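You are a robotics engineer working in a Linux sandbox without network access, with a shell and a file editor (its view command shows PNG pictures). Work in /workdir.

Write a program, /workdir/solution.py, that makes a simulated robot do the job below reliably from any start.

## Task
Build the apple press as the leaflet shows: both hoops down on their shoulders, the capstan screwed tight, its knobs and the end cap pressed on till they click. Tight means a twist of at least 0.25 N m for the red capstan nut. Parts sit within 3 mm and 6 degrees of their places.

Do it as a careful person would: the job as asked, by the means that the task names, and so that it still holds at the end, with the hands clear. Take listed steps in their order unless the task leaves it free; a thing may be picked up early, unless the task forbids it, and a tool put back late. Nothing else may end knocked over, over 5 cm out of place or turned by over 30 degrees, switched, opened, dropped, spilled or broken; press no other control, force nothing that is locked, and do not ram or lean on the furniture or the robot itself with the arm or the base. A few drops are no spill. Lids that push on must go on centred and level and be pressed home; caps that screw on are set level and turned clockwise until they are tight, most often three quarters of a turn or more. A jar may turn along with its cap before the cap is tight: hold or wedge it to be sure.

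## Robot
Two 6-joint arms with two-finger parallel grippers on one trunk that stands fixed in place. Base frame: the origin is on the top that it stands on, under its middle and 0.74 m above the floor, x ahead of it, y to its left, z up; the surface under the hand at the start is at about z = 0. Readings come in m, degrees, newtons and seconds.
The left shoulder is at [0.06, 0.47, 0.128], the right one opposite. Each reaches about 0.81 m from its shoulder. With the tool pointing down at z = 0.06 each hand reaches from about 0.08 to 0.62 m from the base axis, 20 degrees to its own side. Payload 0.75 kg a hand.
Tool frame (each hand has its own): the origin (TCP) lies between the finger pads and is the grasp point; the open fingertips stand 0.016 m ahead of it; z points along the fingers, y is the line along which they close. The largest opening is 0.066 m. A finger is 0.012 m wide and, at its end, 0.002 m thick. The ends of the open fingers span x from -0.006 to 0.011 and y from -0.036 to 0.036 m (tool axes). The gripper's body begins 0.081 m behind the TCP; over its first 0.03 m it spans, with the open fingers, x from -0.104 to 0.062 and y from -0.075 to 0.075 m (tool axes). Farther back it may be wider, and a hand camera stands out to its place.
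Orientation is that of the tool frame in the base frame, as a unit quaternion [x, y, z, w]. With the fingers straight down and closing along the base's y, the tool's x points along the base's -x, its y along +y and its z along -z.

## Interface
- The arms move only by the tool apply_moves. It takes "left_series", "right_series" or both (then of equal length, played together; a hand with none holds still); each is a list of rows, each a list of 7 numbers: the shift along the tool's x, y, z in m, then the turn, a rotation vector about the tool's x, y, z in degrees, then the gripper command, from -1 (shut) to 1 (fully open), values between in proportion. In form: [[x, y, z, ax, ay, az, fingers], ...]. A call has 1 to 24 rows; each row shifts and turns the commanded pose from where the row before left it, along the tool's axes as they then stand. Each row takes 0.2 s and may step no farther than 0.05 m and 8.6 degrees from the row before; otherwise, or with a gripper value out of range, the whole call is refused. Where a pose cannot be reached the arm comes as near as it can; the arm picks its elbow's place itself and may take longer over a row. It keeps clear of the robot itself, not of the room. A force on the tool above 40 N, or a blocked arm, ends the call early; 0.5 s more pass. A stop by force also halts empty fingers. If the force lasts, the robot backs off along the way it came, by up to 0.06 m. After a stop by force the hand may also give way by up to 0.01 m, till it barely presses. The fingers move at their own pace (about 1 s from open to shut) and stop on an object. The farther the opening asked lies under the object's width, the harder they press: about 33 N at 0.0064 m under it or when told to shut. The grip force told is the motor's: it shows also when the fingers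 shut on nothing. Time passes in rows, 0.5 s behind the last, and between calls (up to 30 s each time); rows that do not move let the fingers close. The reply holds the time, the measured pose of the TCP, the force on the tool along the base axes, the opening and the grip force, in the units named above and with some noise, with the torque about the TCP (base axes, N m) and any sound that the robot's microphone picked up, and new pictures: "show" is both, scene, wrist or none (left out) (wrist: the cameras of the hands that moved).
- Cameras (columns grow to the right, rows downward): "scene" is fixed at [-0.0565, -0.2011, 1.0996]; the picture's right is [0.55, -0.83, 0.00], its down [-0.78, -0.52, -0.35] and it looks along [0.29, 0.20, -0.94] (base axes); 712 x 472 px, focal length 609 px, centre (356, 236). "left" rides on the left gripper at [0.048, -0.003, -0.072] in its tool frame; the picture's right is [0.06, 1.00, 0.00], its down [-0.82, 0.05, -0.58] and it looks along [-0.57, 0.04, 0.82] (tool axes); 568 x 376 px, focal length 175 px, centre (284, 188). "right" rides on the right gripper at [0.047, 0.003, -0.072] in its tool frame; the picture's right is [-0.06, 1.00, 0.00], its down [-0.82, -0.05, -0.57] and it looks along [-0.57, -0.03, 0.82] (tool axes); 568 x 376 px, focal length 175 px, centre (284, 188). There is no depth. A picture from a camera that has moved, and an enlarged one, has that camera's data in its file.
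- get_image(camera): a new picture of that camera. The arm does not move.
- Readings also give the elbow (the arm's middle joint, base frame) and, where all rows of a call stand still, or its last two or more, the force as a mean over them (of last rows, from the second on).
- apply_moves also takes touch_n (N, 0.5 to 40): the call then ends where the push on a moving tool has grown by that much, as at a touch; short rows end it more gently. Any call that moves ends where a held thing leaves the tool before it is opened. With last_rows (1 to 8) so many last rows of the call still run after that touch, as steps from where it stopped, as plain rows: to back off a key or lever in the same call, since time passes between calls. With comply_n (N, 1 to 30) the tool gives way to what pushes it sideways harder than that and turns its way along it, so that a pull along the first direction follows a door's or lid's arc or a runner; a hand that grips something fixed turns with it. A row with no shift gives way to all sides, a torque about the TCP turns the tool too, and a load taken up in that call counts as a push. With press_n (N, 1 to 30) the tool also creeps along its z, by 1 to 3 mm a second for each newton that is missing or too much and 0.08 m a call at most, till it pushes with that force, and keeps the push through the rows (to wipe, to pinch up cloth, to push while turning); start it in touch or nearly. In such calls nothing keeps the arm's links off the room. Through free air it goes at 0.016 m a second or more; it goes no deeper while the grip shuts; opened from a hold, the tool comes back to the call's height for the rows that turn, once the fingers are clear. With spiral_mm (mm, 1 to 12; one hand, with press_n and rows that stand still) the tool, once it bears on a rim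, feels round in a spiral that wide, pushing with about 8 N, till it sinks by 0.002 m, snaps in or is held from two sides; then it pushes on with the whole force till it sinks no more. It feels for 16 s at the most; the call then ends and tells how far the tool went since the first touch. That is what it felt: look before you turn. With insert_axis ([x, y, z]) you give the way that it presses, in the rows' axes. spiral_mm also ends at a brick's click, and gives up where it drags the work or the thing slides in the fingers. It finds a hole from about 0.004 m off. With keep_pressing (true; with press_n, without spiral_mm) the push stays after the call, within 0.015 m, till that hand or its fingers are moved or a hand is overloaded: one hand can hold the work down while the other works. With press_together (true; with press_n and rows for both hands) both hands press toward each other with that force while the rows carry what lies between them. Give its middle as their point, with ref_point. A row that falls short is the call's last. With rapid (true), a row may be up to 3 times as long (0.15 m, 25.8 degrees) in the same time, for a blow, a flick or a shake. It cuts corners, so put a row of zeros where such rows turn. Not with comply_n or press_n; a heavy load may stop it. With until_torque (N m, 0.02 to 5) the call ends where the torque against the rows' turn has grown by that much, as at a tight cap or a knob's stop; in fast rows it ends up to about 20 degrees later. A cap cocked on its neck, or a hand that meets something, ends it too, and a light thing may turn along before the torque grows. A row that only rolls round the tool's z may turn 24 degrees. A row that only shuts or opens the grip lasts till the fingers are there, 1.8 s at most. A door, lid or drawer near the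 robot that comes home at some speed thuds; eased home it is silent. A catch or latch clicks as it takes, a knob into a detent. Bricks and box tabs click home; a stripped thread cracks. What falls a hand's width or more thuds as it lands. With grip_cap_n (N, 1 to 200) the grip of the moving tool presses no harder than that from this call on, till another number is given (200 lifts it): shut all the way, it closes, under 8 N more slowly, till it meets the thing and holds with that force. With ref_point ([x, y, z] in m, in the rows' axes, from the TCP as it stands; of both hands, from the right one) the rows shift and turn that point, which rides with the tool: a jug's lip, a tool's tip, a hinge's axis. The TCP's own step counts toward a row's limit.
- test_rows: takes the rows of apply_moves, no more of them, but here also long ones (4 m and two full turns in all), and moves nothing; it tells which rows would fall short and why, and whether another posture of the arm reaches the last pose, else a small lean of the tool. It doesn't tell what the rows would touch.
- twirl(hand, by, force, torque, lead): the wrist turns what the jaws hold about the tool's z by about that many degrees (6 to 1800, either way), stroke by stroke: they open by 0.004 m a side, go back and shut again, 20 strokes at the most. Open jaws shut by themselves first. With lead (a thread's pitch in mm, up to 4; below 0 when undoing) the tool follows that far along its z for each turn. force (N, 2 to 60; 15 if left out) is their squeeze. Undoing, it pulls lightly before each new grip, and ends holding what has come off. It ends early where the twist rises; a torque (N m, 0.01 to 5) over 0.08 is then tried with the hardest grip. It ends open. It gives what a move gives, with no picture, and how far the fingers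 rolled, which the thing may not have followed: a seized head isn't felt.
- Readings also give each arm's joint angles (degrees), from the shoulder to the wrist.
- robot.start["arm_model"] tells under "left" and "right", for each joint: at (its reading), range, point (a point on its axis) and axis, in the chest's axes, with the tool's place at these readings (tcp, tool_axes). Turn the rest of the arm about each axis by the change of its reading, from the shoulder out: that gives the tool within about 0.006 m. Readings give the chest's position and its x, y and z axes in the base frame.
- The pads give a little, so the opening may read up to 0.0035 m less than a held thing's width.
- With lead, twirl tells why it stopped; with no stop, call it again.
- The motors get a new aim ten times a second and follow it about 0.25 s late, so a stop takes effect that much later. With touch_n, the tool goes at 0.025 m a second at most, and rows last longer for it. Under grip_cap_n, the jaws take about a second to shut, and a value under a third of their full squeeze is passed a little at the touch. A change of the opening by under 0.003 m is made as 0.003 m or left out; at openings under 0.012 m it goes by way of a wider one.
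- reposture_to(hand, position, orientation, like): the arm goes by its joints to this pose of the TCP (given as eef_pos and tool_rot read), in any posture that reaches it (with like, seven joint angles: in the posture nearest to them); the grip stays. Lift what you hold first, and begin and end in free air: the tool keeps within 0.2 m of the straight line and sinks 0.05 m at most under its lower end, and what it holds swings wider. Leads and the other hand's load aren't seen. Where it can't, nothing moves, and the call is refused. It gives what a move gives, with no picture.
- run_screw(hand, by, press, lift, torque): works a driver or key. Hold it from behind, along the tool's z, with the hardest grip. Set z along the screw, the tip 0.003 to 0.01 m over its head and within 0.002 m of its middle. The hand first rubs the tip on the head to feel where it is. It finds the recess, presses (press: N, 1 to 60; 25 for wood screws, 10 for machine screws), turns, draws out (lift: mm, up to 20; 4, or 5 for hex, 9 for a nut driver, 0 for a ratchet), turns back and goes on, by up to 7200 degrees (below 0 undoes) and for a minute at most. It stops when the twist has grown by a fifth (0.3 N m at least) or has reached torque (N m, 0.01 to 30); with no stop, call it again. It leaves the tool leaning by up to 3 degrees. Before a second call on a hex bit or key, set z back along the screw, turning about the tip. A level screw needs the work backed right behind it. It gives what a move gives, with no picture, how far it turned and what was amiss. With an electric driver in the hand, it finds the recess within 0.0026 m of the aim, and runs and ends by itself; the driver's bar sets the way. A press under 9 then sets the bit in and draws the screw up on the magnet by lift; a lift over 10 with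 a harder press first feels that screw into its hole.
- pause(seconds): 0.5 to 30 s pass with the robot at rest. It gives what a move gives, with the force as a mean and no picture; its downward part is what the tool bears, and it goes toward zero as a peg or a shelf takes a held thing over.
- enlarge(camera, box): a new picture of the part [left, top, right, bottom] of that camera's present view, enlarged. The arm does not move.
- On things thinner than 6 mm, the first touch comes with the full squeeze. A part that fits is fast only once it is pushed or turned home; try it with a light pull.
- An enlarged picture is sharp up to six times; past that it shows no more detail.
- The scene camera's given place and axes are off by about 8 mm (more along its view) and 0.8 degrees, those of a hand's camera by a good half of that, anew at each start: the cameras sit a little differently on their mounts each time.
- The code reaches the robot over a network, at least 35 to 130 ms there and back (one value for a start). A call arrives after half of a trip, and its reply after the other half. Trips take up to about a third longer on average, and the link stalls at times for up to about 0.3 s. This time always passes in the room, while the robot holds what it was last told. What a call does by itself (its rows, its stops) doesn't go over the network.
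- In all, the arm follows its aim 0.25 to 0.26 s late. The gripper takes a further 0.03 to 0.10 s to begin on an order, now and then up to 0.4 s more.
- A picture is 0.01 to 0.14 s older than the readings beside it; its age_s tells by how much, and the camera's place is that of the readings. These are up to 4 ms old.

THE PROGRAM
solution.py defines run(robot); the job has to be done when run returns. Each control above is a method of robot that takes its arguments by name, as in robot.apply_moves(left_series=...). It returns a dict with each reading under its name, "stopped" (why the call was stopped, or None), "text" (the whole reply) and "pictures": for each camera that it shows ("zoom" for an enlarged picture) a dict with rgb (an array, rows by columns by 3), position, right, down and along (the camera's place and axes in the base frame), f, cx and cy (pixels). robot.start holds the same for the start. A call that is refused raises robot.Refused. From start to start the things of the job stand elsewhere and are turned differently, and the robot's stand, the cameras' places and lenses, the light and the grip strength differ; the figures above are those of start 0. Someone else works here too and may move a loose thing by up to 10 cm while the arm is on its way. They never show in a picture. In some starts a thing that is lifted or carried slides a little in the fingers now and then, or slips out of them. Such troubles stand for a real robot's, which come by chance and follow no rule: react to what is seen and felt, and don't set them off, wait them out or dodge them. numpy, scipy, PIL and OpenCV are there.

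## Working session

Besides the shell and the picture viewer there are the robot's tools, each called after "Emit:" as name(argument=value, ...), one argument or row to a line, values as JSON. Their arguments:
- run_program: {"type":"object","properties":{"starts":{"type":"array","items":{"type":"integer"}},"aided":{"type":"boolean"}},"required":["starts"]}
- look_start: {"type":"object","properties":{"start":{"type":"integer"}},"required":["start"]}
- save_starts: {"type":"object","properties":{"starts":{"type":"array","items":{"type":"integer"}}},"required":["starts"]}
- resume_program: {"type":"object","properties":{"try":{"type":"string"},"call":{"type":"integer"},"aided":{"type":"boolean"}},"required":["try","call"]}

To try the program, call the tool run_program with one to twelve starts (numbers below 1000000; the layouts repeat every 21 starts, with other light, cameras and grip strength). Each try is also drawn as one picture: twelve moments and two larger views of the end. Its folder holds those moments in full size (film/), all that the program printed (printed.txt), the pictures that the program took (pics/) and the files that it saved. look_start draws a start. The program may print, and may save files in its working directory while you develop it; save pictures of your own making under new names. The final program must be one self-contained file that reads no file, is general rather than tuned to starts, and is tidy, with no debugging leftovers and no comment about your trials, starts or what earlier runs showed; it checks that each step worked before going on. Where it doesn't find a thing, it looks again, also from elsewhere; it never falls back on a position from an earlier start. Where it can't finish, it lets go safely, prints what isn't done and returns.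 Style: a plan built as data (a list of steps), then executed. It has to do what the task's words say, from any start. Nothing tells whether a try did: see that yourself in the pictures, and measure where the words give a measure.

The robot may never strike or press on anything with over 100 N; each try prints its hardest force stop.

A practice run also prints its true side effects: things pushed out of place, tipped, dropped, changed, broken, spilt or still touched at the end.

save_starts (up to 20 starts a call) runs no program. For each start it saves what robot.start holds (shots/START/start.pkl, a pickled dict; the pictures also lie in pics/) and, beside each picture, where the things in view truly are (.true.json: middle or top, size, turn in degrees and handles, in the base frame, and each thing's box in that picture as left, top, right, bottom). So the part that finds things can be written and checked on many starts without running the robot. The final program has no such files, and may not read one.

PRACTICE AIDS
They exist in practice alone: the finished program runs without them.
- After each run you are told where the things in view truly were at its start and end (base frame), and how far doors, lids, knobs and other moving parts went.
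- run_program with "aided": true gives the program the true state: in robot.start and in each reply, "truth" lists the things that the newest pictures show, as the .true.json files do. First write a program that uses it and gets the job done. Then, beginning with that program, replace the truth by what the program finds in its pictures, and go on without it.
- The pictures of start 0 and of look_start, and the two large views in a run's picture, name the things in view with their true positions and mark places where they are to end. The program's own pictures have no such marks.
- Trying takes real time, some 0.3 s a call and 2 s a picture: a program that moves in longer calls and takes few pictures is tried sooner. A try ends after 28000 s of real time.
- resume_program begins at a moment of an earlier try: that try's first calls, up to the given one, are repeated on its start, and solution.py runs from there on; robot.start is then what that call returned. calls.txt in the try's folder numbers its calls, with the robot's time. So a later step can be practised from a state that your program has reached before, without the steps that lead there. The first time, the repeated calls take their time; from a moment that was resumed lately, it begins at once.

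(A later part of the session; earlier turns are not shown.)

```bash
cd /workdir; cat src/70_hands.py src/72_push.py src/80_plan.py; cat x/dev.py; cat ed.py
```

```text
# ---------------------------------------------------------------- taking and putting down

DOWN = -Z
STAVES_TOP = SOLE * MM + STAVE.height


def creep(arm, pose, **options):
    """Goes slowly to a pose unless it meets something hard; gives the distance that is left."""
    arm.move(pose, 0.005, touch_n=20, **options)
    return np.linalg.norm(arm.miss(pose))


def settle(arm, pose, tolerance=0.0012, point=PAD, tries=4):
    """Goes to a pose in free air, and again as long as the arm comes to rest too far from it."""
    for _ in range(tries):
        if np.linalg.norm(arm.miss(pose, point)) > tolerance and arm.move(pose):
            raise Trouble('the hand met something')


def close_on(arm, thing, grasp):
    """Takes the open fingers from where they look at a thing to its grasp, and shuts them."""
    pose = thing.pose @ grasp.pose
    settle(arm, pose @ shift(z=-0.6 * HOVER), 0.0025, tries=2)
    for _ in range(3):
        if not 0.0018 < creep(arm, pose) < 0.007:
            break
    if arm.miss(pose) @ pose[:3, 2] > 0.004 or np.linalg.norm(arm.miss(pose)) > 0.006:
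        raise Trouble(f'the fingers did not get round the {thing.kind.name}')
    arm.grip(0)
    if not -0.005 < arm.opening - grasp.width < 0.003:
        arm.grip(grasp.width + APPROACH)
        raise Trouble(f'the fingers missed the {thing.kind.name}')


def draw_back(arm, way=None):
    """Draws the hand back along its fingers or else this way; it leans towards the shoulder if the arm is short."""
    tool = arm.tool()
    way, axis = -tool[:3, 2] if way is None else way, unit(np.cross(Z, arm.shoulder - tool[:3, 3]))
    poses = np.array([shift(*back * way) @ about(carry(tool, PAD), turn(lean * DEG * axis)) @ tool
                      for back in (HOVER, 0.6 * HOVER) for lean in (0, 3, 6, 10, 15, 20)])
    joints = arm.joints_for(poses)
    allowed = arm.allows(joints, -3 * DEG)
    if allowed.any():
        arm.move(poses[np.argmax(allowed * (1 + (joints[:, 2] > 31 * DEG)))], 0.009)


def let_go(arm, wider=RELEASE):
    arm.grip(arm.opening + wider + 0.001)
    arm.load = None
    draw_back(arm)


def take(cell, arm, thing, grasp):
    """Grasps a loose thing and lifts it; tells whether it was still where the grasp was planned for."""
    planned = thing.pose
    arm.fingers = min(grasp.width + APPROACH, WIDEST)
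    cell.travel(arm, planned @ grasp.pose @ shift(z=-HOVER))
    for _ in range(2):
        cell.review(cell.shoot(arm), 0.3)
        if thing not in cell.loose or np.linalg.norm(thing.pose[:3, 3] - planned[:3, 3]) > 0.02:
            return False
        if cell.sight(arm, cell.shoot(arm, thing.points, 12), thing) > DOUBTFUL:
            break
    else:
        cell.loose.remove(thing)
        return False
    if thing.kind.turns == 24 and thing.upright:
        thing.pose = frame(planned[:3, :3], thing.pose[:3, 3])
    close_on(arm, thing, grasp)
    held = inv(arm.tool()) @ thing.pose
    held[1, 3] -= (held @ grasp.pose)[1, 3]
    cell.loose.remove(thing)
    arm.load = Thing(thing.kind, held)
    if arm.move(shift(z=LIFT) @ arm.tool(), 0.007):
        raise Trouble(f'the {thing.kind.name} did not come up')
    return True


def held(arm):
    """The grasp as it turned out."""
    return Grasp(inv(arm.load.pose), arm.opening + 0.001)


def plan_pick(cell, kind, seat):
    """The journey to the seat and its first grasp; standing parts come first, and a tight squeeze last."""
    if not any(thing.kind is kind for thing in cell.loose):
        cell.take_stock(cell.survey())
    parts = [thing for thing in cell.loose if thing.kind is kind]
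    standing = [thing for thing in parts if thing.upright]
    for some, brush in ((standing, 0), (parts * (parts != standing), 0), (parts, 0.003), (parts, 0.007)):
        if some:
            journey = Journey(Ways(cell.things(), brush), cell.arms, some, seat)
            pick = journey.first_pick()
            if pick.cost < np.inf:
                return journey, pick
    raise Trouble(f'no {kind.name} was found that a hand can bring')


def fetch(cell, kind, seat):
    """Takes whichever part of this kind has the easiest way to the seat, anew if need be; gives the arm that holds it."""
    stops = 0
    for _ in range(8):
        journey, pick = plan_pick(cell, kind, seat)
        (arm, grasp), pick.thing.pose = pick.hold, pick.pose
        if take(cell, arm, pick.thing, grasp):
            cell.gauge(arm, cell.shoot(arm, load_points(arm), 12), (1.5, 4))
            journey.ways = Ways(cell.things())
            cost = journey.ways.put(arm, seat, kind, held(arm)).cost + grasp.penalty - RELAY * stops
            stop = journey.stop(arm, held(arm), cell.bench) if cost > RELAY + journey.direct.min() else Choice()
            if cost < stop.cost + RELAY:
                return arm
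            if stop.seat is None:
                raise Trouble(f'the {kind.name} lies badly in the hand')
            Placing(cell, arm, stop.seat).set_down()
            stops += 1
        else:
            arm.failures.append(arm.tool())
    raise Trouble(f'no hand got a good hold on the {kind.name}')


def put_aside(cell, arm):
    """Stands the held part on the roomiest spot of the bench that the hand can bring it to."""
    ways, kind = Ways(cell.things()), arm.load.kind
    stops, costs = bench_stops(cell.things(), kind)

    def finish(index):
        seat = Seat(cell.bench, stops[index] @ kind.twins, 0, clear=0.02)
        return Choice(costs[index] + ways.put(arm, seat, kind, held(arm)).cost, seat=seat)

    choice = cheapest(costs + bench_strains(arm, kind, held(arm), stops), finish)
    if choice.seat is None:
        raise Trouble(f'there is no place to put the {kind.name} down')
    Placing(cell, arm, choice.seat).set_down()


def load_points(arm):
    return carry(arm.tool() @ arm.load.pose, arm.load.kind.mesh.points)


class Placing:
    """Takes the part that a hand holds to its seat."""

    def __init__(self, cell, arm, seat):
        self.cell, self.arm, self.seat, self.kind = cell, arm, seat, arm.load.kind
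        self.choice = Ways(cell.things()).put(arm, seat, self.kind, held(arm))
        if self.choice.pose is None:
            raise Trouble(f'the {self.kind.name} lies badly in the hand')
        self.foot = self.kind.mesh.middle * [1, 1, 0]

    @property
    def place(self):
        return self.seat.base.pose @ self.choice.pose

    @property
    def point(self):
        """The middle of the part's foot in the tool's frame."""
        return carry(self.arm.load.pose, self.foot)

    def tool_at(self, height, x=0.0, y=0.0):
        return self.place @ shift(x, y, height) @ inv(self.arm.load.pose)

    def offset(self):
        """Where the part's foot is, seen from its place."""
        return carry(inv(self.place) @ self.arm.tool(), self.point) - self.foot

    def look(self, slack, grip_slacks):
        """Measures the held part and the base that it goes on in one picture."""
        cell, arm, base = self.cell, self.arm, self.seat.base
        picture = cell.shoot(arm, np.vstack([load_points(arm), base.points]), 4)
        if cell.gauge(arm, picture, grip_slacks) < DOUBTFUL / 2:
            raise Trouble(f'the {self.kind.name} does not show in the hand')
        if cell.sight(arm, picture, base, slack) < DOUBTFUL:
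            raise Trouble(f'the {base.kind.name} does not show where it was')

    def line_up(self, height, tolerance, x=0.0, y=0.0):
        """Brings the foot to this height over its place."""
        arm, goal = self.arm, self.tool_at(height, x, y)
        for attempt in range(5):
            off = arm.miss(goal, self.point)
            if attempt == 0 or abs(off[2]) > 0.0012 + tolerance or np.hypot(*off[:2]) > 0.004:
                if arm.move(goal, 0.008):
                    raise Trouble(f'the {self.kind.name} met something on its way')
            elif np.hypot(*off[:2]) > tolerance:
                arm.inch(self.point, off)

    def present(self):
        """Brings the part by way of its door to just above the seat's mouth."""
        x, y, z = self.choice.door
        self.cell.travel(self.arm, self.tool_at(self.seat.entry + z, x, y))
        self.look(0.006, (0.5, 2))
        if any(self.choice.door):
            self.line_up(self.seat.entry + z, 0.004, x, y)
        self.line_up(self.seat.entry, 0.002)

    def feel_in(self, aside):
        """Sets the part lightly on the mouth, this far aside, feels round and presses a little; tells whether it is in."""
        arm, mouth = self.arm, self.seat.mouth
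        self.line_up(mouth + 0.0035, 0.0006, aside.real, aside.imag)
        touch = self.tool_at(mouth - 0.0025, aside.real, aside.imag)
        arm.move(shift(*arm.miss(touch, self.point) * [0.3, 0.3, 1]) @ arm.tool(), 0.003, free=False)
        shares = np.linspace(0, 1, 22)[1:]
        spiral = aside + np.r_[0.003 * np.minimum(1.3 * shares, 8 * (1 - shares)) * np.exp(17j * shares), 0, 0]
        depths = np.r_[0.002 + 0.0035 * shares, 0.0075, 0.0095]
        arm.follow(arm.joints_for(np.array([self.tool_at(mouth - d, s.real, s.imag) for d, s in zip(depths, spiral)])), free=False)
        return self.offset()[2] < mouth - 0.0058

    def insert(self):
        """Puts the part in, and lowers it as far as the hand has room."""
        for attempt, aside in enumerate([0j, 0j, *(0.0025 * np.exp(2.5j * np.arange(5)))]):
            if attempt % 4 == 0:
                self.present()
            self.look(0.003, (0.1, 1.5))
            if self.feel_in(aside):
                break
            self.arm.move(shift(z=self.seat.entry - self.offset()[2]) @ self.arm.tool(), 0.005)
        else:
            raise Trouble(f'the {self.kind.name} did not go in')
        if self.offset()[2] > self.choice.drop + 0.003:
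            creep(self.arm, self.tool_at(self.choice.drop + 0.001), free=False)

    def drape(self):
        """Lowers a hoop round the staves, step by step, till it has passed the last ledge above its shoulders."""
        self.present()
        for height, tolerance in ((STAVES_TOP + 0.007 - self.place[2, 3], 0.0015), (self.seat.drop + 0.012, 0.0008)):
            self.look(0.003, (0.3, 1.5))
            self.line_up(height, tolerance)
        self.look(0.003, (0.3, 1.5))
        self.arm.move(self.tool_at(self.seat.drop), 0.002, free=False)

    def set_down(self):
        """Stands the part on the bench."""
        cell, arm = self.cell, self.arm
        cell.travel(arm, shift(z=self.seat.entry) @ self.tool_at(0))
        cell.gauge(arm, cell.shoot(arm, load_points(arm), 12))
        settle(arm, shift(z=0.008) @ self.tool_at(0), 0.002, tries=2)
        creep(arm, shift(z=-0.003) @ self.tool_at(0), free=False)
        off = carry(arm.tool() @ arm.load.pose, self.foot) - carry(self.place, self.foot)
        let_go(arm)
        cell.loose.append(Thing(self.kind, shift(*off[:2]) @ self.place))


# ---------------------------------------------------------------- pushing home

TIP = np.array([3.3, 0, 14.7]) * MM     # the fingers' ends in the tool's frame
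SPINS = [turn(angle * DEG * Z) for angle in range(-84, 96, 12) if angle]
SHOWN = 0.41        # the least rating of a part that is in the press


def station(cell, options, costs, opening, but=None):
    """Takes the hand that is best for it to just behind one of the options, which are pairs of an arm and a pose."""
    space = Space([thing for thing in cell.things() if thing is not but])

    def finish(index):
        arm, pose = options[index]
        poses = backed(pose, np.linspace(0.002, HOVER, 5))
        gap = space.gaps(arm, arm.joints_for(poses), opening).min()
        room = 0.3 * cramp(gap, -0.002) + 4 * (gap < 0.001)
        return Choice(costs[index] + room + 0.3 * strain(arm, poses[-1]) + 0.6 * arm.parked, hold=options[index])

    choice = cheapest(costs, finish)
    if choice.hold is None:
        raise Trouble('no hand can get at the press')
    arm, pose = choice.hold
    arm.fingers = opening
    cell.travel(arm, pose @ shift(z=-HOVER))
    return arm, pose


def push(cell, part, spot, opening, most):
    """Pushes down on a spot of a built part with the fingers' ends, harder and harder till it clicks or gives way."""
    options, costs = [], []
    for arm, spin, lean in itertools.product(cell.arms, np.arange(0, 360, 30) * DEG, np.arange(-40, 41, 10) * DEG):
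        corner = TIP + np.clip(lean / (20 * DEG), -1, 1) * 0.004 * X
        options.append((arm, shift(*carry(part.pose, spot)) @ turn(spin * Z) @ turn((np.pi - lean) * Y) @ shift(*-corner)))
        costs.append(strain(arm, backed(options[-1][1], (0, HOVER))).max() + 4 * lean ** 2)
    arm, pose = station(cell, options, costs, opening, part)
    pose = shift(*-carry(part.pose, spot)) @ pose
    seen = cell.examine(arm, part)
    pose = shift(*carry((seen if seen.rating > DOUBTFUL else part).pose, spot)) @ pose
    settle(arm, shift(z=0.006) @ pose, 0.001)
    clicks = arm.clicks
    creep(arm, shift(z=-0.003) @ pose, free=False)
    for force in np.arange(min(8, most), most + 1, 3):
        if arm.clicks == clicks and np.linalg.norm(arm.force) < 33 and np.linalg.norm(arm.miss(pose)) < 0.009:
            arm.lean(TIP, force * DOWN)
    arm.lean(TIP, 0 * DOWN, rows=2)
    draw_back(arm)


def see(cell, part):
    """A part of the press as a hand's camera shows it; from above too, if it is unclear or out of place from where the hand is."""
    if part.kind is CAPSTAN:
        guesses = SPINS
    else:
        guesses = [shift(z=height) for height in np.arange(0.007, SPINDLE_TOP * MM - part.pose[2, 3] + 0.005, 0.007)[:3 if part.kind is STAVE else None]]
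    if part.kind in (BLACK_HOOP, SILVER_HOOP):
        guesses += [turn(yaw * Z) @ about(0.06 * X, turn(tilt * Y)) @ turn(-yaw * Z) for yaw in np.arange(6) * 60 * DEG for tilt in (0.12, 0.26)]
    near = [arm for arm in cell.arms if np.linalg.norm(arm.tool()[:3, 3] - part.middle) < 0.18]
    seen = cell.examine(near[0], part, guesses) if near else Thing(part.kind, part.pose, 0)
    arm = cell.look_at(part.middle) if seen.rating < SURE or hangs(part, seen) else None
    return max(seen, cell.examine(arm, part, guesses), key=lambda option: option.rating) if arm else seen


def hangs(part, seen):
    """Whether a part is seen above its place or askew; a knob or the cap stands a little higher till it has clicked."""
    return seen.middle[2] - part.middle[2] > (0.008 if part.kind in (KNOB, CAP) else 0.0045) or seen.pose[2, 2] < np.cos(7 * DEG)


def slide_home(cell, part):
    """Checks that a part has gone down to its place, and helps it down if it hangs."""
    for _ in range(4):
        seen = see(cell, part)
        if seen.rating < SHOWN:
            cell.built.remove(part)
            raise Trouble(f'the {part.kind.name} does not show in its place')
        if not hangs(part, seen):
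            return
        top = part.kind.mesh.points[part.kind.mesh.points[:, 2] > part.kind.height - 0.5 * MM]
        if part.kind in (BLACK_HOOP, SILVER_HOOP):
            spot, opening = top[carry(seen.pose, top)[:, 2].argmax()], 0.002
< truncated lines 323-359 >
...+ staves), {}
    waiting = [thing.middle for thing in cell.loose if thing.kind is STAVE] or [cell.pan.middle]
    far = {arm: np.mean(np.linalg.norm(waiting - arm.shoulder, axis=1) > 0.6) for arm in cell.arms}
    for k, stave in enumerate(staves):
        if all(np.linalg.norm(stave.middle - thing.middle) > 0.02 for thing in filled):
            costs[k] = np.inf
            for arm, grasp in sorted(itertools.product(cell.arms, STAVE.grasps), key=lambda pair: pair[1].penalty):
                extra = grasp.penalty + RELAY * far[arm]
                costs[k] = min(costs[k], extra + ways.put(arm, pocket(cell.pan, POCKETS[k]), STAVE, grasp, costs[k] - extra, stave).cost)
    return pocket(cell.pan, POCKETS[max(costs, key=costs.get)])


def on_axis(height, drop=0, clear=10):
    """A seat round the spindle, in mm: how high it is, how far the part may slide to it, and the room to line it up."""
    def seat(cell, kind):
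        staves = tuple(thing for thing in cell.built if thing.kind is STAVE and kind in (BLACK_HOOP, SILVER_HOOP))
        poses = np.array([flat(0, 0, yaw, height * MM) for yaw in np.arange(0, 360, 15) * DEG])
        return Seat(cell.pan, poses, (SPINDLE_TOP - height) * MM, drop * MM, clear * MM, yielding=staves)
    return seat


def free_pin(cell, kind):
    nut = next(thing for thing in cell.built if thing.kind is CAPSTAN)
    knobs = [thing.pose[:3, 3] for thing in cell.built if thing.kind is KNOB]
    pins = [pin for pin in PINS if all(np.linalg.norm((nut.pose @ pin)[:3, 3] - knob) > 0.03 for knob in knobs)]
    return Seat(nut, np.concatenate([pin @ kind.twins for pin in pins]), 0.0161)


@dataclass
class Step:
    title: str
    kind: Kind
    seat: Callable          # picks the seat for the part
    put: Callable           # brings the held part into it
    finish: Callable        # gets the part home, and checks that it is


PLAN = [
    Step('drain plate', DRAIN, on_axis(SOLE, 90), Placing.insert, slide_home),
    *(Step(f'stave {number}', STAVE, hardest_pocket, Placing.insert, slide_home) for number in range(1, 9)),
    Step('black hoop', BLACK_HOOP, on_axis(58, 35, 18), Placing.drape, slide_home),
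    Step('silver hoop', SILVER_HOOP, on_axis(100, 10.5, 18), Placing.drape, slide_home),
    Step('press plate', PRESS_PLATE, on_axis(44, 80), Placing.insert, slide_home),
    Step('lower block', BLOCK, on_axis(72, 60), Placing.insert, slide_home),
    Step('upper block', BLOCK, on_axis(100, 30), Placing.insert, slide_home),
    Step('washer', WASHER, on_axis(128, 30), Placing.insert, slide_home),
    Step('capstan', CAPSTAN, on_axis(147, 10), Placing.insert, screw_down),
    Step('first knob', KNOB, free_pin, Placing.insert, click_home),
    Step('second knob', KNOB, free_pin, Placing.insert, click_home),
    Step('end cap', CAP, on_axis(160), Placing.insert, click_home),
]
FAULTS = (Trouble, ValueError, cv2.error)       # a picture or a fit that makes no sense raises one of the last two


def clear_hands(cell):
    """Gets both hands out of whatever they are in, and empty to their places at the sides."""
    for arm in sorted(cell.arms, key=lambda arm: bool(arm.load)):
        if not arm.parked:
            arm.anchor()
            if not arm.load and arm.fingers == 0:
                arm.grip(arm.opening + RELEASE)
            for _ in range(4):
                if Space(cell.things()).room(arm, arm.joints[None], arm.opening, arm.load)[0][0] < 0.012:
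                    draw_back(arm, Z if arm.load else None)
        if arm.load:
            put_aside(cell, arm)
        cell.park(arm)


def perform(cell, step):
    """Carries out a step; after a mishap it looks at everything afresh and goes on from what it finds."""
    part = None
    for arm in cell.arms:
        arm.failures = []
    for attempt in range(7):
        try:
            if attempt:
                clear_hands(cell)
                picture = cell.survey()
                if part and part not in cell.built and step.kind in cell.missing(0) and see(cell, part).rating > SURE:
                    cell.built.append(part)
                cell.take_stock(picture)
            if part not in cell.built:
                seat = step.seat(cell, step.kind)
                placing = Placing(cell, fetch(cell, step.kind, seat), seat)
                part = Thing(step.kind, placing.place)
                step.put(placing)
                part.pose = placing.place
                cell.built.append(part)
                let_go(placing.arm)
            step.finish(cell, part)
            return
        except (*FAULTS, cell.robot.Refused) as fault:
            print(f'{step.title}: {fault}')
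            for arm in cell.arms:
                arm.failures.append(arm.tool())
    raise Trouble(f'gave up at the {step.title}')


def run(robot):
    cell, steps = Cell(robot), list(PLAN)
    try:
        cell.begin()
        while steps:
            perform(cell, steps[0])
            steps.pop(0)
    except (*FAULTS, robot.Refused) as fault:
        print(fault)
    for _ in range(3):
        with contextlib.suppress(*FAULTS, robot.Refused):
            clear_hands(cell)
    print('Not done: ' + ', '.join(step.title for step in steps) + '.' if steps else 'The press is built.')


# ======================= development harness (not part of the final program)
import os, pickle, time, traceback, base64
np.set_printoptions(precision=2, suppress=True, linewidth=220)
KINDS = {k.name: k for k in LOOSE + [PAN, LEAFLET, RACK, STAND]}
STATE = None
Picture.rgb = property(lambda s: s.smooth.astype(np.uint8))
class Spy:
    def __init__(s, robot, calls=0):
        s.r, s.start, s.Refused, s.n, s.t = robot, robot.start, robot.Refused, calls, robot.start['time']
        global SPY; SPY = s; os.makedirs('dbg', exist_ok=True)
    def __getattr__(s, name):
        def call(**k):
            r = getattr(s.r, name)(**k); s.n += 1; s.t = r.get('time', s.t); s.last = r
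            if name not in ('enlarge', 'get_image'):
                hs = [h for h in ('left', 'right') if h + '_series' in k] or [k.get('hand', 'left')]; h = hs[0]
                o = {a: (np.round(b, 3).tolist() if isinstance(b, (list, float)) else b) for a, b in k.items() if 'series' not in a and name != 'reposture_to'}
                extra = [l for l in r['text'].split('\n') if not l.startswith(('left_', 'right_', 'time', 'chest', 'left joints', 'right joints'))]
                log(f"  {name[:5]} {'+'.join(x[0] for x in hs)} n={len(k.get(h + '_series', []))} {o or ''} p={np.array(r[h + '_eef_pos']) * 1000} F={np.array(r.get(h + '_mean force', r[h + '_ft_force']))} T={np.array(r[h + '_ft_torque'])} o={r[h + '_opening'] * 1000:.1f} {' '.join(extra)[:300]}")
            return r
        return call
def log(*a):
    with open('log.txt', 'a') as f: print(f'{SPY.n} {SPY.t:.0f}s', *a, file=f)
def overlay(name, pic, items, note=''):
    k = min(1, 1100 / pic.size[0]); im = cv2.resize(pic.rgb, None, fx=k, fy=k, interpolation=cv2.INTER_AREA)
    for mesh, pose, bl in items:
        o = Outline(pic, mesh, pose, bl, 3, most=400); m = o.match(np.zeros(len(o.pixels)), 1.2)[2]
        for p, v in zip(o.pixels, m):
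            u, w = np.round((p + .5) * k - .5).astype(int); im[w, u] = (0, 255, 0) if v > .3 else (0, 120, 255)
    cv2.putText(im, f'{SPY.n} {name} {note}', (4, 14), 0, .5, (255, 255, 0), 1, 16)
    cv2.imwrite(f'dbg/{SPY.n:04d}_{name}.jpg', im[..., ::-1], [1, 93])
def fmt(pose): s = six_of(pose); return f'{s[:3] / MM}{s[3:] / DEG}'
_sight, _gauge, _review = Cell.sight, Cell.gauge, Cell.review
def sight_(s, arm, pic, thing, *a, **k):
    t0, p0 = arm.tool(), thing.pose; r = _sight(s, arm, pic, thing, *a, **k)
    log(f'sight {thing.kind.name} {r:.2f} tool moved {(arm.tool() - t0)[:3, 3] / MM} {rotvec(arm.tool() @ inv(t0)) / DEG} thing {(thing.pose - p0)[:2, 3] / MM} {wrap(yaw_of(thing.pose) - yaw_of(p0)) / DEG:.1f}')
    items = [(thing.kind.mesh, inv(pic.pose) @ thing.pose, pic.covers + s.blockers(pic, thing.middle, thing))]
    if arm.load: items.append((*pic.covers[1], pic.covers[:1]))
    overlay('sight', pic, items, f'{r:.2f}'); return r
def gauge_(s, arm, pic, *a, **k):
    p0 = arm.load.pose; r = _gauge(s, arm, pic, *a, **k)
    log(f'gauge {arm.load.kind.name} {r:.2f} {fmt(shift(*-PAD) @ arm.load.pose @ inv(p0) @ shift(*PAD))}')
    overlay('gauge', pic, [(*pic.covers[1], pic.covers[:1])], f'{r:.2f}'); return r
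def review_(s, pic, *a, **k):
    was = {t: t.pose for t in s.loose}; _review(s, pic, *a, **k)
    log('review: lost', [(t.kind.name, (t.middle * 1000).round().tolist()) for t in was if t not in s.loose], 'new', [(t.kind.name, round(float(t.rating), 2), (t.middle * 1000).round().tolist()) for t in s.loose if t not in was],
        'moved', np.array([np.linalg.norm((t.pose - was[t])[:3, 3]) / MM for t in was if t.pose is not was[t]]).round(), 'missing', [k.name for k in s.missing()])
    overlay('review', pic, [(t.kind.mesh, inv(pic.pose) @ t.pose, pic.covers) for t in s.things() if t.kind is not STAND and pic.inside(pic.project(t.middle)) and carry(inv(pic.pose), t.middle)[2] > .06])
Cell.sight, Cell.gauge, Cell.review = sight_, gauge_, review_
_examine = Cell.examine
def examine_(s, arm, thing, *a, **k):
    r = _examine(s, arm, thing, *a, **k)
    log(f'examine {thing.kind.name} {r.rating:.2f} moved {fmt(inv(thing.pose) @ r.pose)} at {fmt(inv(s.pan.pose) @ r.pose)}')
    pic = s.last_shot; overlay('examine', pic, [(thing.kind.mesh, inv(pic.pose) @ r.pose, pic.covers + s.blockers(pic, thing.middle, thing))], f'{r.rating:.2f}'); return r
_shoot = Cell.shoot
def shoot_(s, arm, *a, **k):
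    s.last_shot = _shoot(s, arm, *a, **k); os.makedirs('rec', exist_ok=True); save(s, arm.side, 'rec/'); return s.last_shot
Cell.examine, Cell.shoot = examine_, shoot_
_send = Arm.send
def send_(s, *a, **k):
    r = _send(s, *a, **k)
    if True:
        P = s.nominal(s.joints + 1e-5 * np.eye(7, 6)); J = np.array([np.r_[(p - P[6])[:3, 3], rotvec(p @ inv(P[6]))] for p in P[:6]]) / 1e-5
        with open('kp.txt', 'a') as f: print(SPY.n, int(s.side == 'right') + 2 * s.adrift, *s.joints, *(s.aim - s.joints), *(J @ np.r_[s.force, s.torque]), file=f)
    return r
Arm.send = send_
_follow = Arm.follow
def follow_(s, path, *a, **k):
    r = _follow(s, path, *a, **k); log(f'    miss {(s.tool(path[-1]) - s.tool())[:3, 3] / MM} q {(path[-1] - s.joints) / DEG} at {(s.joints / DEG).round()}'); return r
Arm.follow = follow_
def pack(v):
    if isinstance(v, Lag): return {'lag': dict(vars(v))}
    if isinstance(v, Thing): return ('thing', v.kind.name, v.pose, v.rating)
    return [pack(u) for u in v] if isinstance(v, list) else v
def unpack(v):
    if isinstance(v, dict) and 'lag' in v: l = Lag(); vars(l).update(v['lag']); return l
    if isinstance(v, tuple) and len(v) == 4 and isinstance(v[0], str) and v[0] == 'thing': return Thing(KINDS[v[1]], v[2], v[3])
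    return [unpack(u) for u in v] if isinstance(v, list) else v
def save(cell, tag, where=''):
    st = dict(n=SPY.n, tag=tag, cell={k: pack(v) for k, v in vars(cell).items() if k not in ('robot', 'arms', 'last_shot')},
              arms=[{k: pack(v) for k, v in vars(a).items() if k not in ('robot', 'lens', 'reply')} for a in cell.arms],
              pics={a.side: dict(f=a.lens.f, cx=a.lens.centre[0] + .5, cy=a.lens.centre[1] + .5, size=a.lens.size) for a in cell.arms})
    pickle.dump(st, open(f'{where}state_{SPY.n:04d}.pkl', 'wb'))
    if not where: log('=====', tag)
def restore(robot, st):
    cell = Cell.__new__(Cell); cell.robot = robot; vars(cell).update({k: unpack(v) for k, v in st['cell'].items()}); cell.arms = []; vars(cell).setdefault('gain', 1); cell.bench = cell.fixed[0]
    for d in st['arms']:
        a = Arm.__new__(Arm); a.failures = []; a.gain = 1; vars(a).update({k: unpack(v) for k, v in d.items()}); a.robot = robot; p = st['pics'][a.side]
        a.lens = Picture(dict(p, rgb=np.zeros((*p['size'][::-1], 3), np.uint8), right=X, down=Y, along=Z, position=0 * X)); cell.arms.append(a)
    return cell
def opening(robot):
    """The cell, fresh or restored."""
    if STATE:
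        st = pickle.loads(base64.b64decode(STATE)); cell = restore(Spy(robot, st['n']), st)
        for a in cell.arms: a.read(robot.start); vars(a).setdefault('sighted', None)
        return cell
    cell = Cell(Spy(robot)); cell.begin(); log('errors', *[f'{a.errors[:6] / DEG} {a.errors[6:9] / MM} {a.errors[12:15] / MM} {a.errors[15:] / DEG} lag {(a.lag.sizes.T / DEG).round(2).tolist()}' for a in cell.arms])
    save(cell, 'begun'); return cell
def snap(cell, name='snap', size=0.13, z=0.08):
    pic = Picture(cell.robot.get_image(camera='scene')['pictures']['scene']); pic.pose = pic.told @ cell.askew
    c = pic.project(cell.pan.pose[:3, 3] + z * Z); h = np.array([1.5, 1]) * size * pic.f / 1.05
    r = cell.robot.enlarge(camera='scene', box=np.clip(np.r_[c - h, c + h], 0, np.r_[pic.size, pic.size]).tolist())
    cv2.imwrite(f'dbg/{SPY.n:04d}_{name}.jpg', r['pictures']['zoom']['rgb'][..., ::-1], [1, 93])
    if 'truth' in r: log('truth', [(t['name'][:9], np.round(carry(inv(cell.pan.pose), t['centre']) * 1000).tolist(), t['tilt']) for t in r['truth'] if np.linalg.norm((t['centre'] - cell.pan.pose[:3, 3])[:2]) < .1 and ('stave' not in t['name'] or abs(t['centre'][2] - .075) > .001) and 'pan' not in t['name']])
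_print = print
def print(*a, **k):
    if 'file' in k: return _print(*a, **k)
    import sys
    log('PRINT', *a)
    if sys.exc_info()[0] not in (None, Trouble): log(traceback.format_exc())
    _print(SPY.n, *a)
for _n in ('line_up', 'feel_in', 'insert', 'drape'):
    def _w(f, n):
        def g(s, *a, **k):
            r = f(s, *a, **k); log(n, r, s.offset() / MM, 'tilt', rotvec(inv(s.place) @ s.arm.tool() @ s.arm.load.pose) / DEG, 'drop', s.choice.drop, s.choice.door); return r
        return g
    setattr(Placing, _n, _w(getattr(Placing, _n), _n))
for _s in PLAN: _s.put = getattr(Placing, _s.put.__name__)
_take = take
def take(cell, arm, thing, grasp):
    log('TAKE', arm.side, thing.kind.name, fmt(thing.pose), 'tool z', (thing.pose @ grasp.pose)[:3, 2], 'w', grasp.width); return _take(cell, arm, thing, grasp)
_clear = clear_hands
def clear_hands(cell):
    save(cell, 'clearing'); _clear(cell); snap(cell)
def experiment(cell):
    try:
        for step in PLAN[len(cell.built):]:
            perform(cell, step); save(cell, step.title + ' done')
        print('BUILT')
    finally:
        clear_hands(cell)
def run(robot):
    try:
        experiment(opening(robot))
    except Exception as e:
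        log(traceback.format_exc()); print('EXC', repr(e)[:200])
    log('cpu', time.process_time())
def sub(f,a,b):
    f='/workdir/src/'+f if '/' not in f else f
    s=open(f).read(); assert s.count(a)==1,(f,a,s.count(a)); open(f,'w').write(s.replace(a,b))

def cut(f,a,b,new):
    f='/workdir/src/'+f if '/' not in f else f
    s=open(f).read(); assert s.count(a)==1,(f,a,s.count(a)); i=s.index(a); j=s.index(b,i+1) if b else len(s); open(f,'w').write(s[:i]+new+s[j:])
```

```bash
cd /workdir; tail -n 12 src/30_arm.py; sed -n 1,75p src/60_cell.py
```

```text
        """Aims the motors so that a point of the tool's frame pushes and twists that hard where it now stands."""
        offset = np.r_[force, torque] @ self.slopes(point) / STIFFNESS
        aim = self.joints + offset + self.lag.at(self.joints, np.clip(offset / (0.5 * DEG), -1, 1))
        return self.send([*np.linspace(self.aim, aim, rows + 1)[1:], aim, aim])

    def miss(self, pose, point=PAD):
        """How far a point of the tool's frame is from where this pose would have it."""
        return carry(pose, point) - carry(self.tool(), point)

    def grip(self, opening):
        self.fingers = float(np.clip(opening, 0, WIDEST))
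        self.send([self.aim])


# ---------------------------------------------------------------- knowing where things are

PAN_VIEWS = ((0, 0.22, 0.24, 0), (35, 0.2, 0.2, 70), (35, 0.09, 0.25, 140), (0, 0.06, 0.24, -30), (-40, 0.1, 0.25, -140),
             (-35, 0.2, 0.21, -70), (0, 0.3, 0.19, 30), (10, 0.12, 0.3, 0))     # bearing, distance, height, spin
ERROR_SPREADS = np.r_[[0.05] * 6, [0.005] * 3, [0.008] * 3, [0.004] * 3, [0.015] * 12]
NUDGE_SPREADS = np.array([0.0025] * 3 + [0.007] * 3)
SEAT_SPREADS = [0.0012, 0.0012, 0.003, 0.04, 0.04, 0.1]
MARKS = (SILVER_HOOP, BLOCK, WASHER, CAPSTAN)
GRIP_SPREADS = np.array([0.002, 0.0006, 0.002, 0.02, 0.06, 0.02])


def facing(point, place, spin):
    """The tool's pose at a place from which the hand's camera sees the point just above the fingers."""
    way = unit(point - place)
    return shift(*place) @ turn(np.arctan2(way[1], way[0]) * Z) @ turn(np.arccos(way[2]) * Y) @ turn(spin * Z) @ turn(0.2 * Y)


def turned_to(picture, thing):
    """The camera's pose, turned so that the thing's silhouette covers most of its colour."""
    small = picture.shrunk(min(1, 600 / picture.size[0]))
    image, corner = stamp(small, thing.kind.mesh, inv(small.pose) @ thing.pose)
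    slack = np.full(2, int(0.12 * small.f))
    values = window(tints(small)[thing.kind.tint] - np.float32(0.4), corner - slack, image.shape[::-1] + 2 * slack)
    place = cv2.minMaxLoc(cv2.matchTemplate(values, image.astype(np.float32), cv2.TM_CCORR))[3]
    was = small.project(thing.middle)
    return picture.pose @ turn_onto(*(unit(np.r_[pixel - small.centre, small.f]) for pixel in (was + place - slack, was)))


def whitened(covariance, error):
    return np.linalg.solve(np.linalg.cholesky(covariance), error)


class Cell:
    """The robot, and what it knows of the things on its bench."""

    def __init__(self, robot):
        self.robot = robot
        self.arms = [Arm(robot, 'left'), Arm(robot, 'right')]
        self.bench = Thing(STAND, np.eye(4))
        self.fixed, self.built, self.loose = [self.bench], [], []
        self.pan = None
        self.askew = np.eye(4)      # from the scene camera's given pose to its true one
        self.gain = gain_for(Picture(robot.start['pictures']['scene']))

    def things(self):
        return self.fixed + [self.pan] * bool(self.pan) + self.built + self.loose

    def missing(self, least=SURE):
        """The kinds of the parts whose places aren't known that surely, one entry for each part."""
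        known = [thing.kind for thing in self.built + self.loose if thing.rating > least]
        known += [arm.load.kind for arm in self.arms if arm.load]
        return [kind for kind in LOOSE for _ in range(kind.count - known.count(kind))]

    def displace(self, thing, move):
        for moved in [thing] + self.built * (thing is self.pan):
            moved.pose = move @ moved.pose

    # moving

    def travel(self, arm, pose):
        """Takes a tool round all that is in its way to a pose, the other arm being parked first; with None, it parks."""
        other = self.arms[self.arms[0] is arm]
        if pose is not None:
            self.park(other)
        arm.nudge, arm.sighted = np.eye(4), None
        arm.anchor()
        middles, radii = arm_spheres(other, other.joints, other.opening, other.load)
        shell = middles[0, :, None] + radii[:, None, None] * unit(np.array(list(itertools.product((-1, 0, 1), repeat=3))))
        space, goal = Space(self.things(), [shell.reshape(-1, 3)]), PARKED if pose is None else arm.joints_for(pose)
        stopped = arm.follow(space.route(arm, goal, PARTS_TOP if self.pan else LEAFLET_TOP))
        if stopped:
            raise Trouble(f'the {arm.side} arm was stopped on its way: {stopped}')
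```

```bash
cd /workdir; sed -n 72,101p src/72_push.py; sed -n 1,22p src/80_plan.py; grep -n "PRINT\|examine capstan" runs/040_start37/log.txt | tail -40; ls runs/040_start37 runs/040_start37/dbg | tail -30
```

```text
    for _ in range(4):
        seen = see(cell, part)
        if seen.rating < SHOWN:
            cell.built.remove(part)
            raise Trouble(f'the {part.kind.name} does not show in its place')
        if not hangs(part, seen):
            return
        top = part.kind.mesh.points[part.kind.mesh.points[:, 2] > part.kind.height - 0.5 * MM]
        if part.kind in (BLACK_HOOP, SILVER_HOOP):
            spot, opening = top[carry(seen.pose, top)[:, 2].argmax()], 0.002
        else:
            spot, opening = top.mean(0), 2 * np.linalg.norm(top - top.mean(0), axis=1).mean() if part.kind.turns == 24 else 0.006
        home, part.pose = inv(cell.pan.pose) @ part.pose, seen.pose
        try:
            push(cell, part, spot, opening, 11)
        finally:
            part.pose = cell.pan.pose @ home
    raise Trouble(f'the {part.kind.name} hangs above its place')


def click_home(cell, part):
    """Presses a knob or the cap on till it clicks, or till it has borne three full pushes in its place."""
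    fastened = sum(thing.kind in (KNOB, CAP) for thing in cell.built)
    for _ in range(3):
        slide_home(cell, part)
        push(cell, part, part.kind.height * Z, 0.006, 32)
        if sum(arm.clicks for arm in cell.arms) >= fastened:
            return
    slide_home(cell, part)
    print(f'No click was heard from the {part.kind.name}.')


# ---------------------------------------------------------------- the job

POCKETS = np.array([turn(k * 45 * DEG * Z) @ shift(BASKET * MM, 0, SOLE * MM) for k in range(8)])
PINS = [shift(0.0521 * side, 0, 0.0159) for side in (1, -1)]


def pocket(pan, pose):
    return Seat(pan, pose[None], (RIM - SOLE) * MM, 0.008, doors=((0, 0, 0), (0.035, 0, 0.005), (0, 0, 0.085)))


def hardest_pocket(cell, kind):
    """The empty pocket that would be hardest to get at once all the others are filled."""
    staves = [Thing(STAVE, cell.pan.pose @ pose) for pose in POCKETS]
    filled = [thing for thing in cell.built if thing.kind is STAVE]
    ways, costs = Ways([thing for thing in cell.things() if thing not in filled] + staves), {}
    waiting = [thing.middle for thing in cell.loose if thing.kind is STAVE] or [cell.pan.middle]
    far = {arm: np.mean(np.linalg.norm(waiting - arm.shoulder, axis=1) > 0.6) for arm in cell.arms}
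    for k, stave in enumerate(staves):
        if all(np.linalg.norm(stave.middle - thing.middle) > 0.02 for thing in filled):
            costs[k] = np.inf
1409:933 1572s examine capstan 0.65 moved [ 0.02 -0.81  0.08][ 1.29 -0.94  0.1 ] at [  0.07   0.8  139.77][  1.53   1.87 173.54]
1414:936 1578s examine capstan 0.45 moved [-0.24 -0.12 -0.38][ 0.44 -1.15 -0.24] at [  0.25   0.1  139.34][  1.78   0.57 173.3 ]
1416:937 1578s examine capstan 0.44 moved [-0.36 -0.34 -0.37][ 0.4  -1.2  -0.37] at [  0.39   0.3  139.35][  1.85   0.5  173.17]
1421:940 1585s examine capstan 0.65 moved [-0.02 -0.75 -0.13][ 1.18 -0.92 -0.05] at [  0.11   0.74 139.59][  1.5    1.71 173.48]
1426:943 1591s examine capstan 0.44 moved [-0.32 -0.32 -0.47][ 0.27 -1.19 -0.04] at [  0.35   0.28 139.21][  1.83   0.3  173.44]
1428:944 1591s examine capstan 0.44 moved [-0.37 -0.3  -0.3 ][ 0.45 -1.19 -0.19] at [  0.4    0.26 139.37][  1.84   0.58 173.28]
1433:947 1598s examine capstan 0.65 moved [-0.04 -0.82 -0.05][ 1.24 -0.95  0.04] at [  0.13   0.81 139.62][  1.55   1.79 173.51]
1438:950 1604s examine capstan 0.44 moved [-0.2  -0.13 -0.14][ 0.45 -1.14 -0.32] at [  0.21   0.11 139.52][  1.76   0.59 173.18]
1440:951 1604s examine capstan 0.43 moved [-0.34 -0.26 -0.16][ 0.48 -1.07 -0.49] at [  0.37   0.22 139.49][  1.66   0.64 173.02]
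1445:954 1612s examine capstan 0.65 moved [-0.   -0.85  0.08][ 1.19 -0.85 -0.04] at [  0.1    0.84 139.74][  1.39   1.72 173.46]
1446:954 1612s PRINT capstan: no hand got a good hold on the capstan
1457:979 1627s examine capstan 0.64 moved [-0.02 -0.83 -0.  ][ 1.21 -0.99 -0.04] at [  0.12   0.82 139.68][  1.61   1.74 173.41]
1462:982 1633s examine capstan 0.44 moved [-0.35 -0.25 -0.38][ 0.56 -1.18  0.1 ] at [  0.38   0.21 139.31][  1.84   0.74 173.5 ]
1464:983 1633s examine capstan 0.43 moved [-0.26 -0.3  -0.16][ 0.28 -1.19 -0.14] at [  0.29   0.27 139.52][  1.83   0.32 173.26]
1469:986 1640s examine capstan 0.65 moved [-0.08 -0.73 -0.2 ][ 1.34 -1.02  0.03] at [  0.16   0.71 139.49][  1.66   1.94 173.42]
1474:989 1646s examine capstan 0.44 moved [-0.24 -0.23 -0.22][ 0.5  -1.26 -0.14] at [  0.27   0.21 139.4 ][  1.96   0.65 173.27]
1476:990 1646s examine capstan 0.44 moved [-0.28 -0.33 -0.17][ 0.45 -1.22 -0.24] at [  0.32   0.29 139.44][  1.89   0.58 173.18]
1481:993 1653s examine capstan 0.64 moved [-0.06 -0.82  0.07][ 1.23 -0.88  0.03] at [  0.15   0.81 139.68][  1.43   1.79 173.44]
1486:996 1659s examine capstan 0.44 moved [-0.3  -0.26 -0.24][ 0.46 -1.19 -0.19] at [  0.33   0.22 139.4 ][  1.84   0.59 173.25]
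1488:997 1659s examine capstan 0.44 moved [-0.27 -0.22 -0.04][ 0.56 -1.19 -0.27] at [  0.29   0.19 139.6 ][  1.85   0.74 173.17]
1493:1000 1666s examine capstan 0.64 moved [-0.01 -0.78  0.12][ 1.29 -0.95  0.  ] at [  0.1    0.77 139.76][  1.56   1.88 173.43]
1498:1003 1672s examine capstan 0.44 moved [-0.13 -0.11 -0.28][ 0.37 -1.1  -0.15] at [  0.14   0.1  139.4 ][  1.69   0.46 173.28]
1500:1004 1672s examine capstan 0.43 moved [-0.19 -0.19 -0.05][ 0.51 -1.16 -0.32] at [  0.21   0.17 139.63][  1.8    0.67 173.11]
1505:1007 1679s examine capstan 0.65 moved [ 0.01 -0.83  0.05][ 1.13 -0.94 -0.02] at [  0.09   0.82 139.73][  1.52   1.63 173.41]
1506:1007 1679s PRINT capstan: no hand got a good hold on the capstan
1517:1032 1694s examine capstan 0.65 moved [-0.07 -0.73 -0.28][ 1.23 -0.96  0.07] at [  0.16   0.72 139.41][  1.55   1.77 173.46]
1522:1035 1700s examine capstan 0.43 moved [-0.27 -0.26 -0.3 ][ 0.31 -1.15 -0.06] at [  0.3    0.23 139.3 ][  1.77   0.37 173.4 ]
1524:1036 1700s examine capstan 0.44 moved [-0.3  -0.29 -0.28][ 0.47 -1.21 -0.5 ] at [  0.33   0.26 139.32][  1.87   0.6  172.96]
1529:1039 1708s examine capstan 0.65 moved [-0.03 -0.78  0.06][ 1.22 -0.89  0.01] at [  0.11   0.77 139.66][  1.45   1.77 173.46]
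1534:1042 1713s examine capstan 0.44 moved [-0.21 -0.25 -0.33][ 0.36 -1.3  -0.21] at [  0.24   0.23 139.29][  1.99   0.43 173.25]
1536:1043 1713s examine capstan 0.44 moved [-0.42 -0.31 -0.32][ 0.62 -1.16 -0.28] at [  0.45   0.26 139.3 ][  1.8    0.84 173.17]
1541:1046 1721s examine capstan 0.65 moved [ 0.05 -0.74  0.05][ 1.31 -0.98  0.03] at [  0.04   0.74 139.67][  1.59   1.9  173.48]
1546:1049 1727s examine capstan 0.44 moved [-0.32 -0.25 -0.36][ 0.51 -1.19  0.13] at [  0.35   0.21 139.28][  1.84   0.66 173.61]
1548:1050 1727s examine capstan 0.44 moved [-0.27 -0.27 -0.14][ 0.51 -1.21 -0.02] at [  0.29   0.24 139.5 ][  1.88   0.67 173.45]
1553:1053 1734s examine capstan 0.65 moved [-0.01 -0.83  0.11][ 1.22 -0.87  0.09] at [  0.1    0.83 139.75][  1.43   1.77 173.56]
1558:1056 1740s examine capstan 0.44 moved [-0.16 -0.21 -0.13][ 0.45 -1.16 -0.18] at [  0.18   0.19 139.54][  1.79   0.59 173.37]
1560:1057 1740s examine capstan 0.43 moved [-0.27 -0.28 -0.19][ 0.38 -1.12 -0.23] at [  0.3    0.25 139.49][  1.73   0.47 173.32]
1565:1060 1747s examine capstan 0.65 moved [-0.16 -0.84 -0.01][ 1.27 -0.81  0.02] at [  0.25   0.82 139.67][  1.34   1.85 173.56]
1566:1060 1747s PRINT capstan: no hand got a good hold on the capstan
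1583:1065 1754s PRINT EXC Trouble('gave up at the capstan')
1007_sight.jpg
1012_snap.jpg
1029_review.jpg
1032_examine.jpg
1032_sight.jpg
1035_examine.jpg
1035_sight.jpg
1036_examine.jpg
1036_sight.jpg
1039_examine.jpg
1039_sight.jpg
1042_examine.jpg
1042_sight.jpg
1043_examine.jpg
1043_sight.jpg
1046_examine.jpg
1046_sight.jpg
1049_examine.jpg
1049_sight.jpg
1050_examine.jpg
1050_sight.jpg
1053_examine.jpg
1053_sight.jpg
1056_examine.jpg
1056_sight.jpg
1057_examine.jpg
1057_sight.jpg
1060_examine.jpg
1060_sight.jpg
1065_snap.jpg
```

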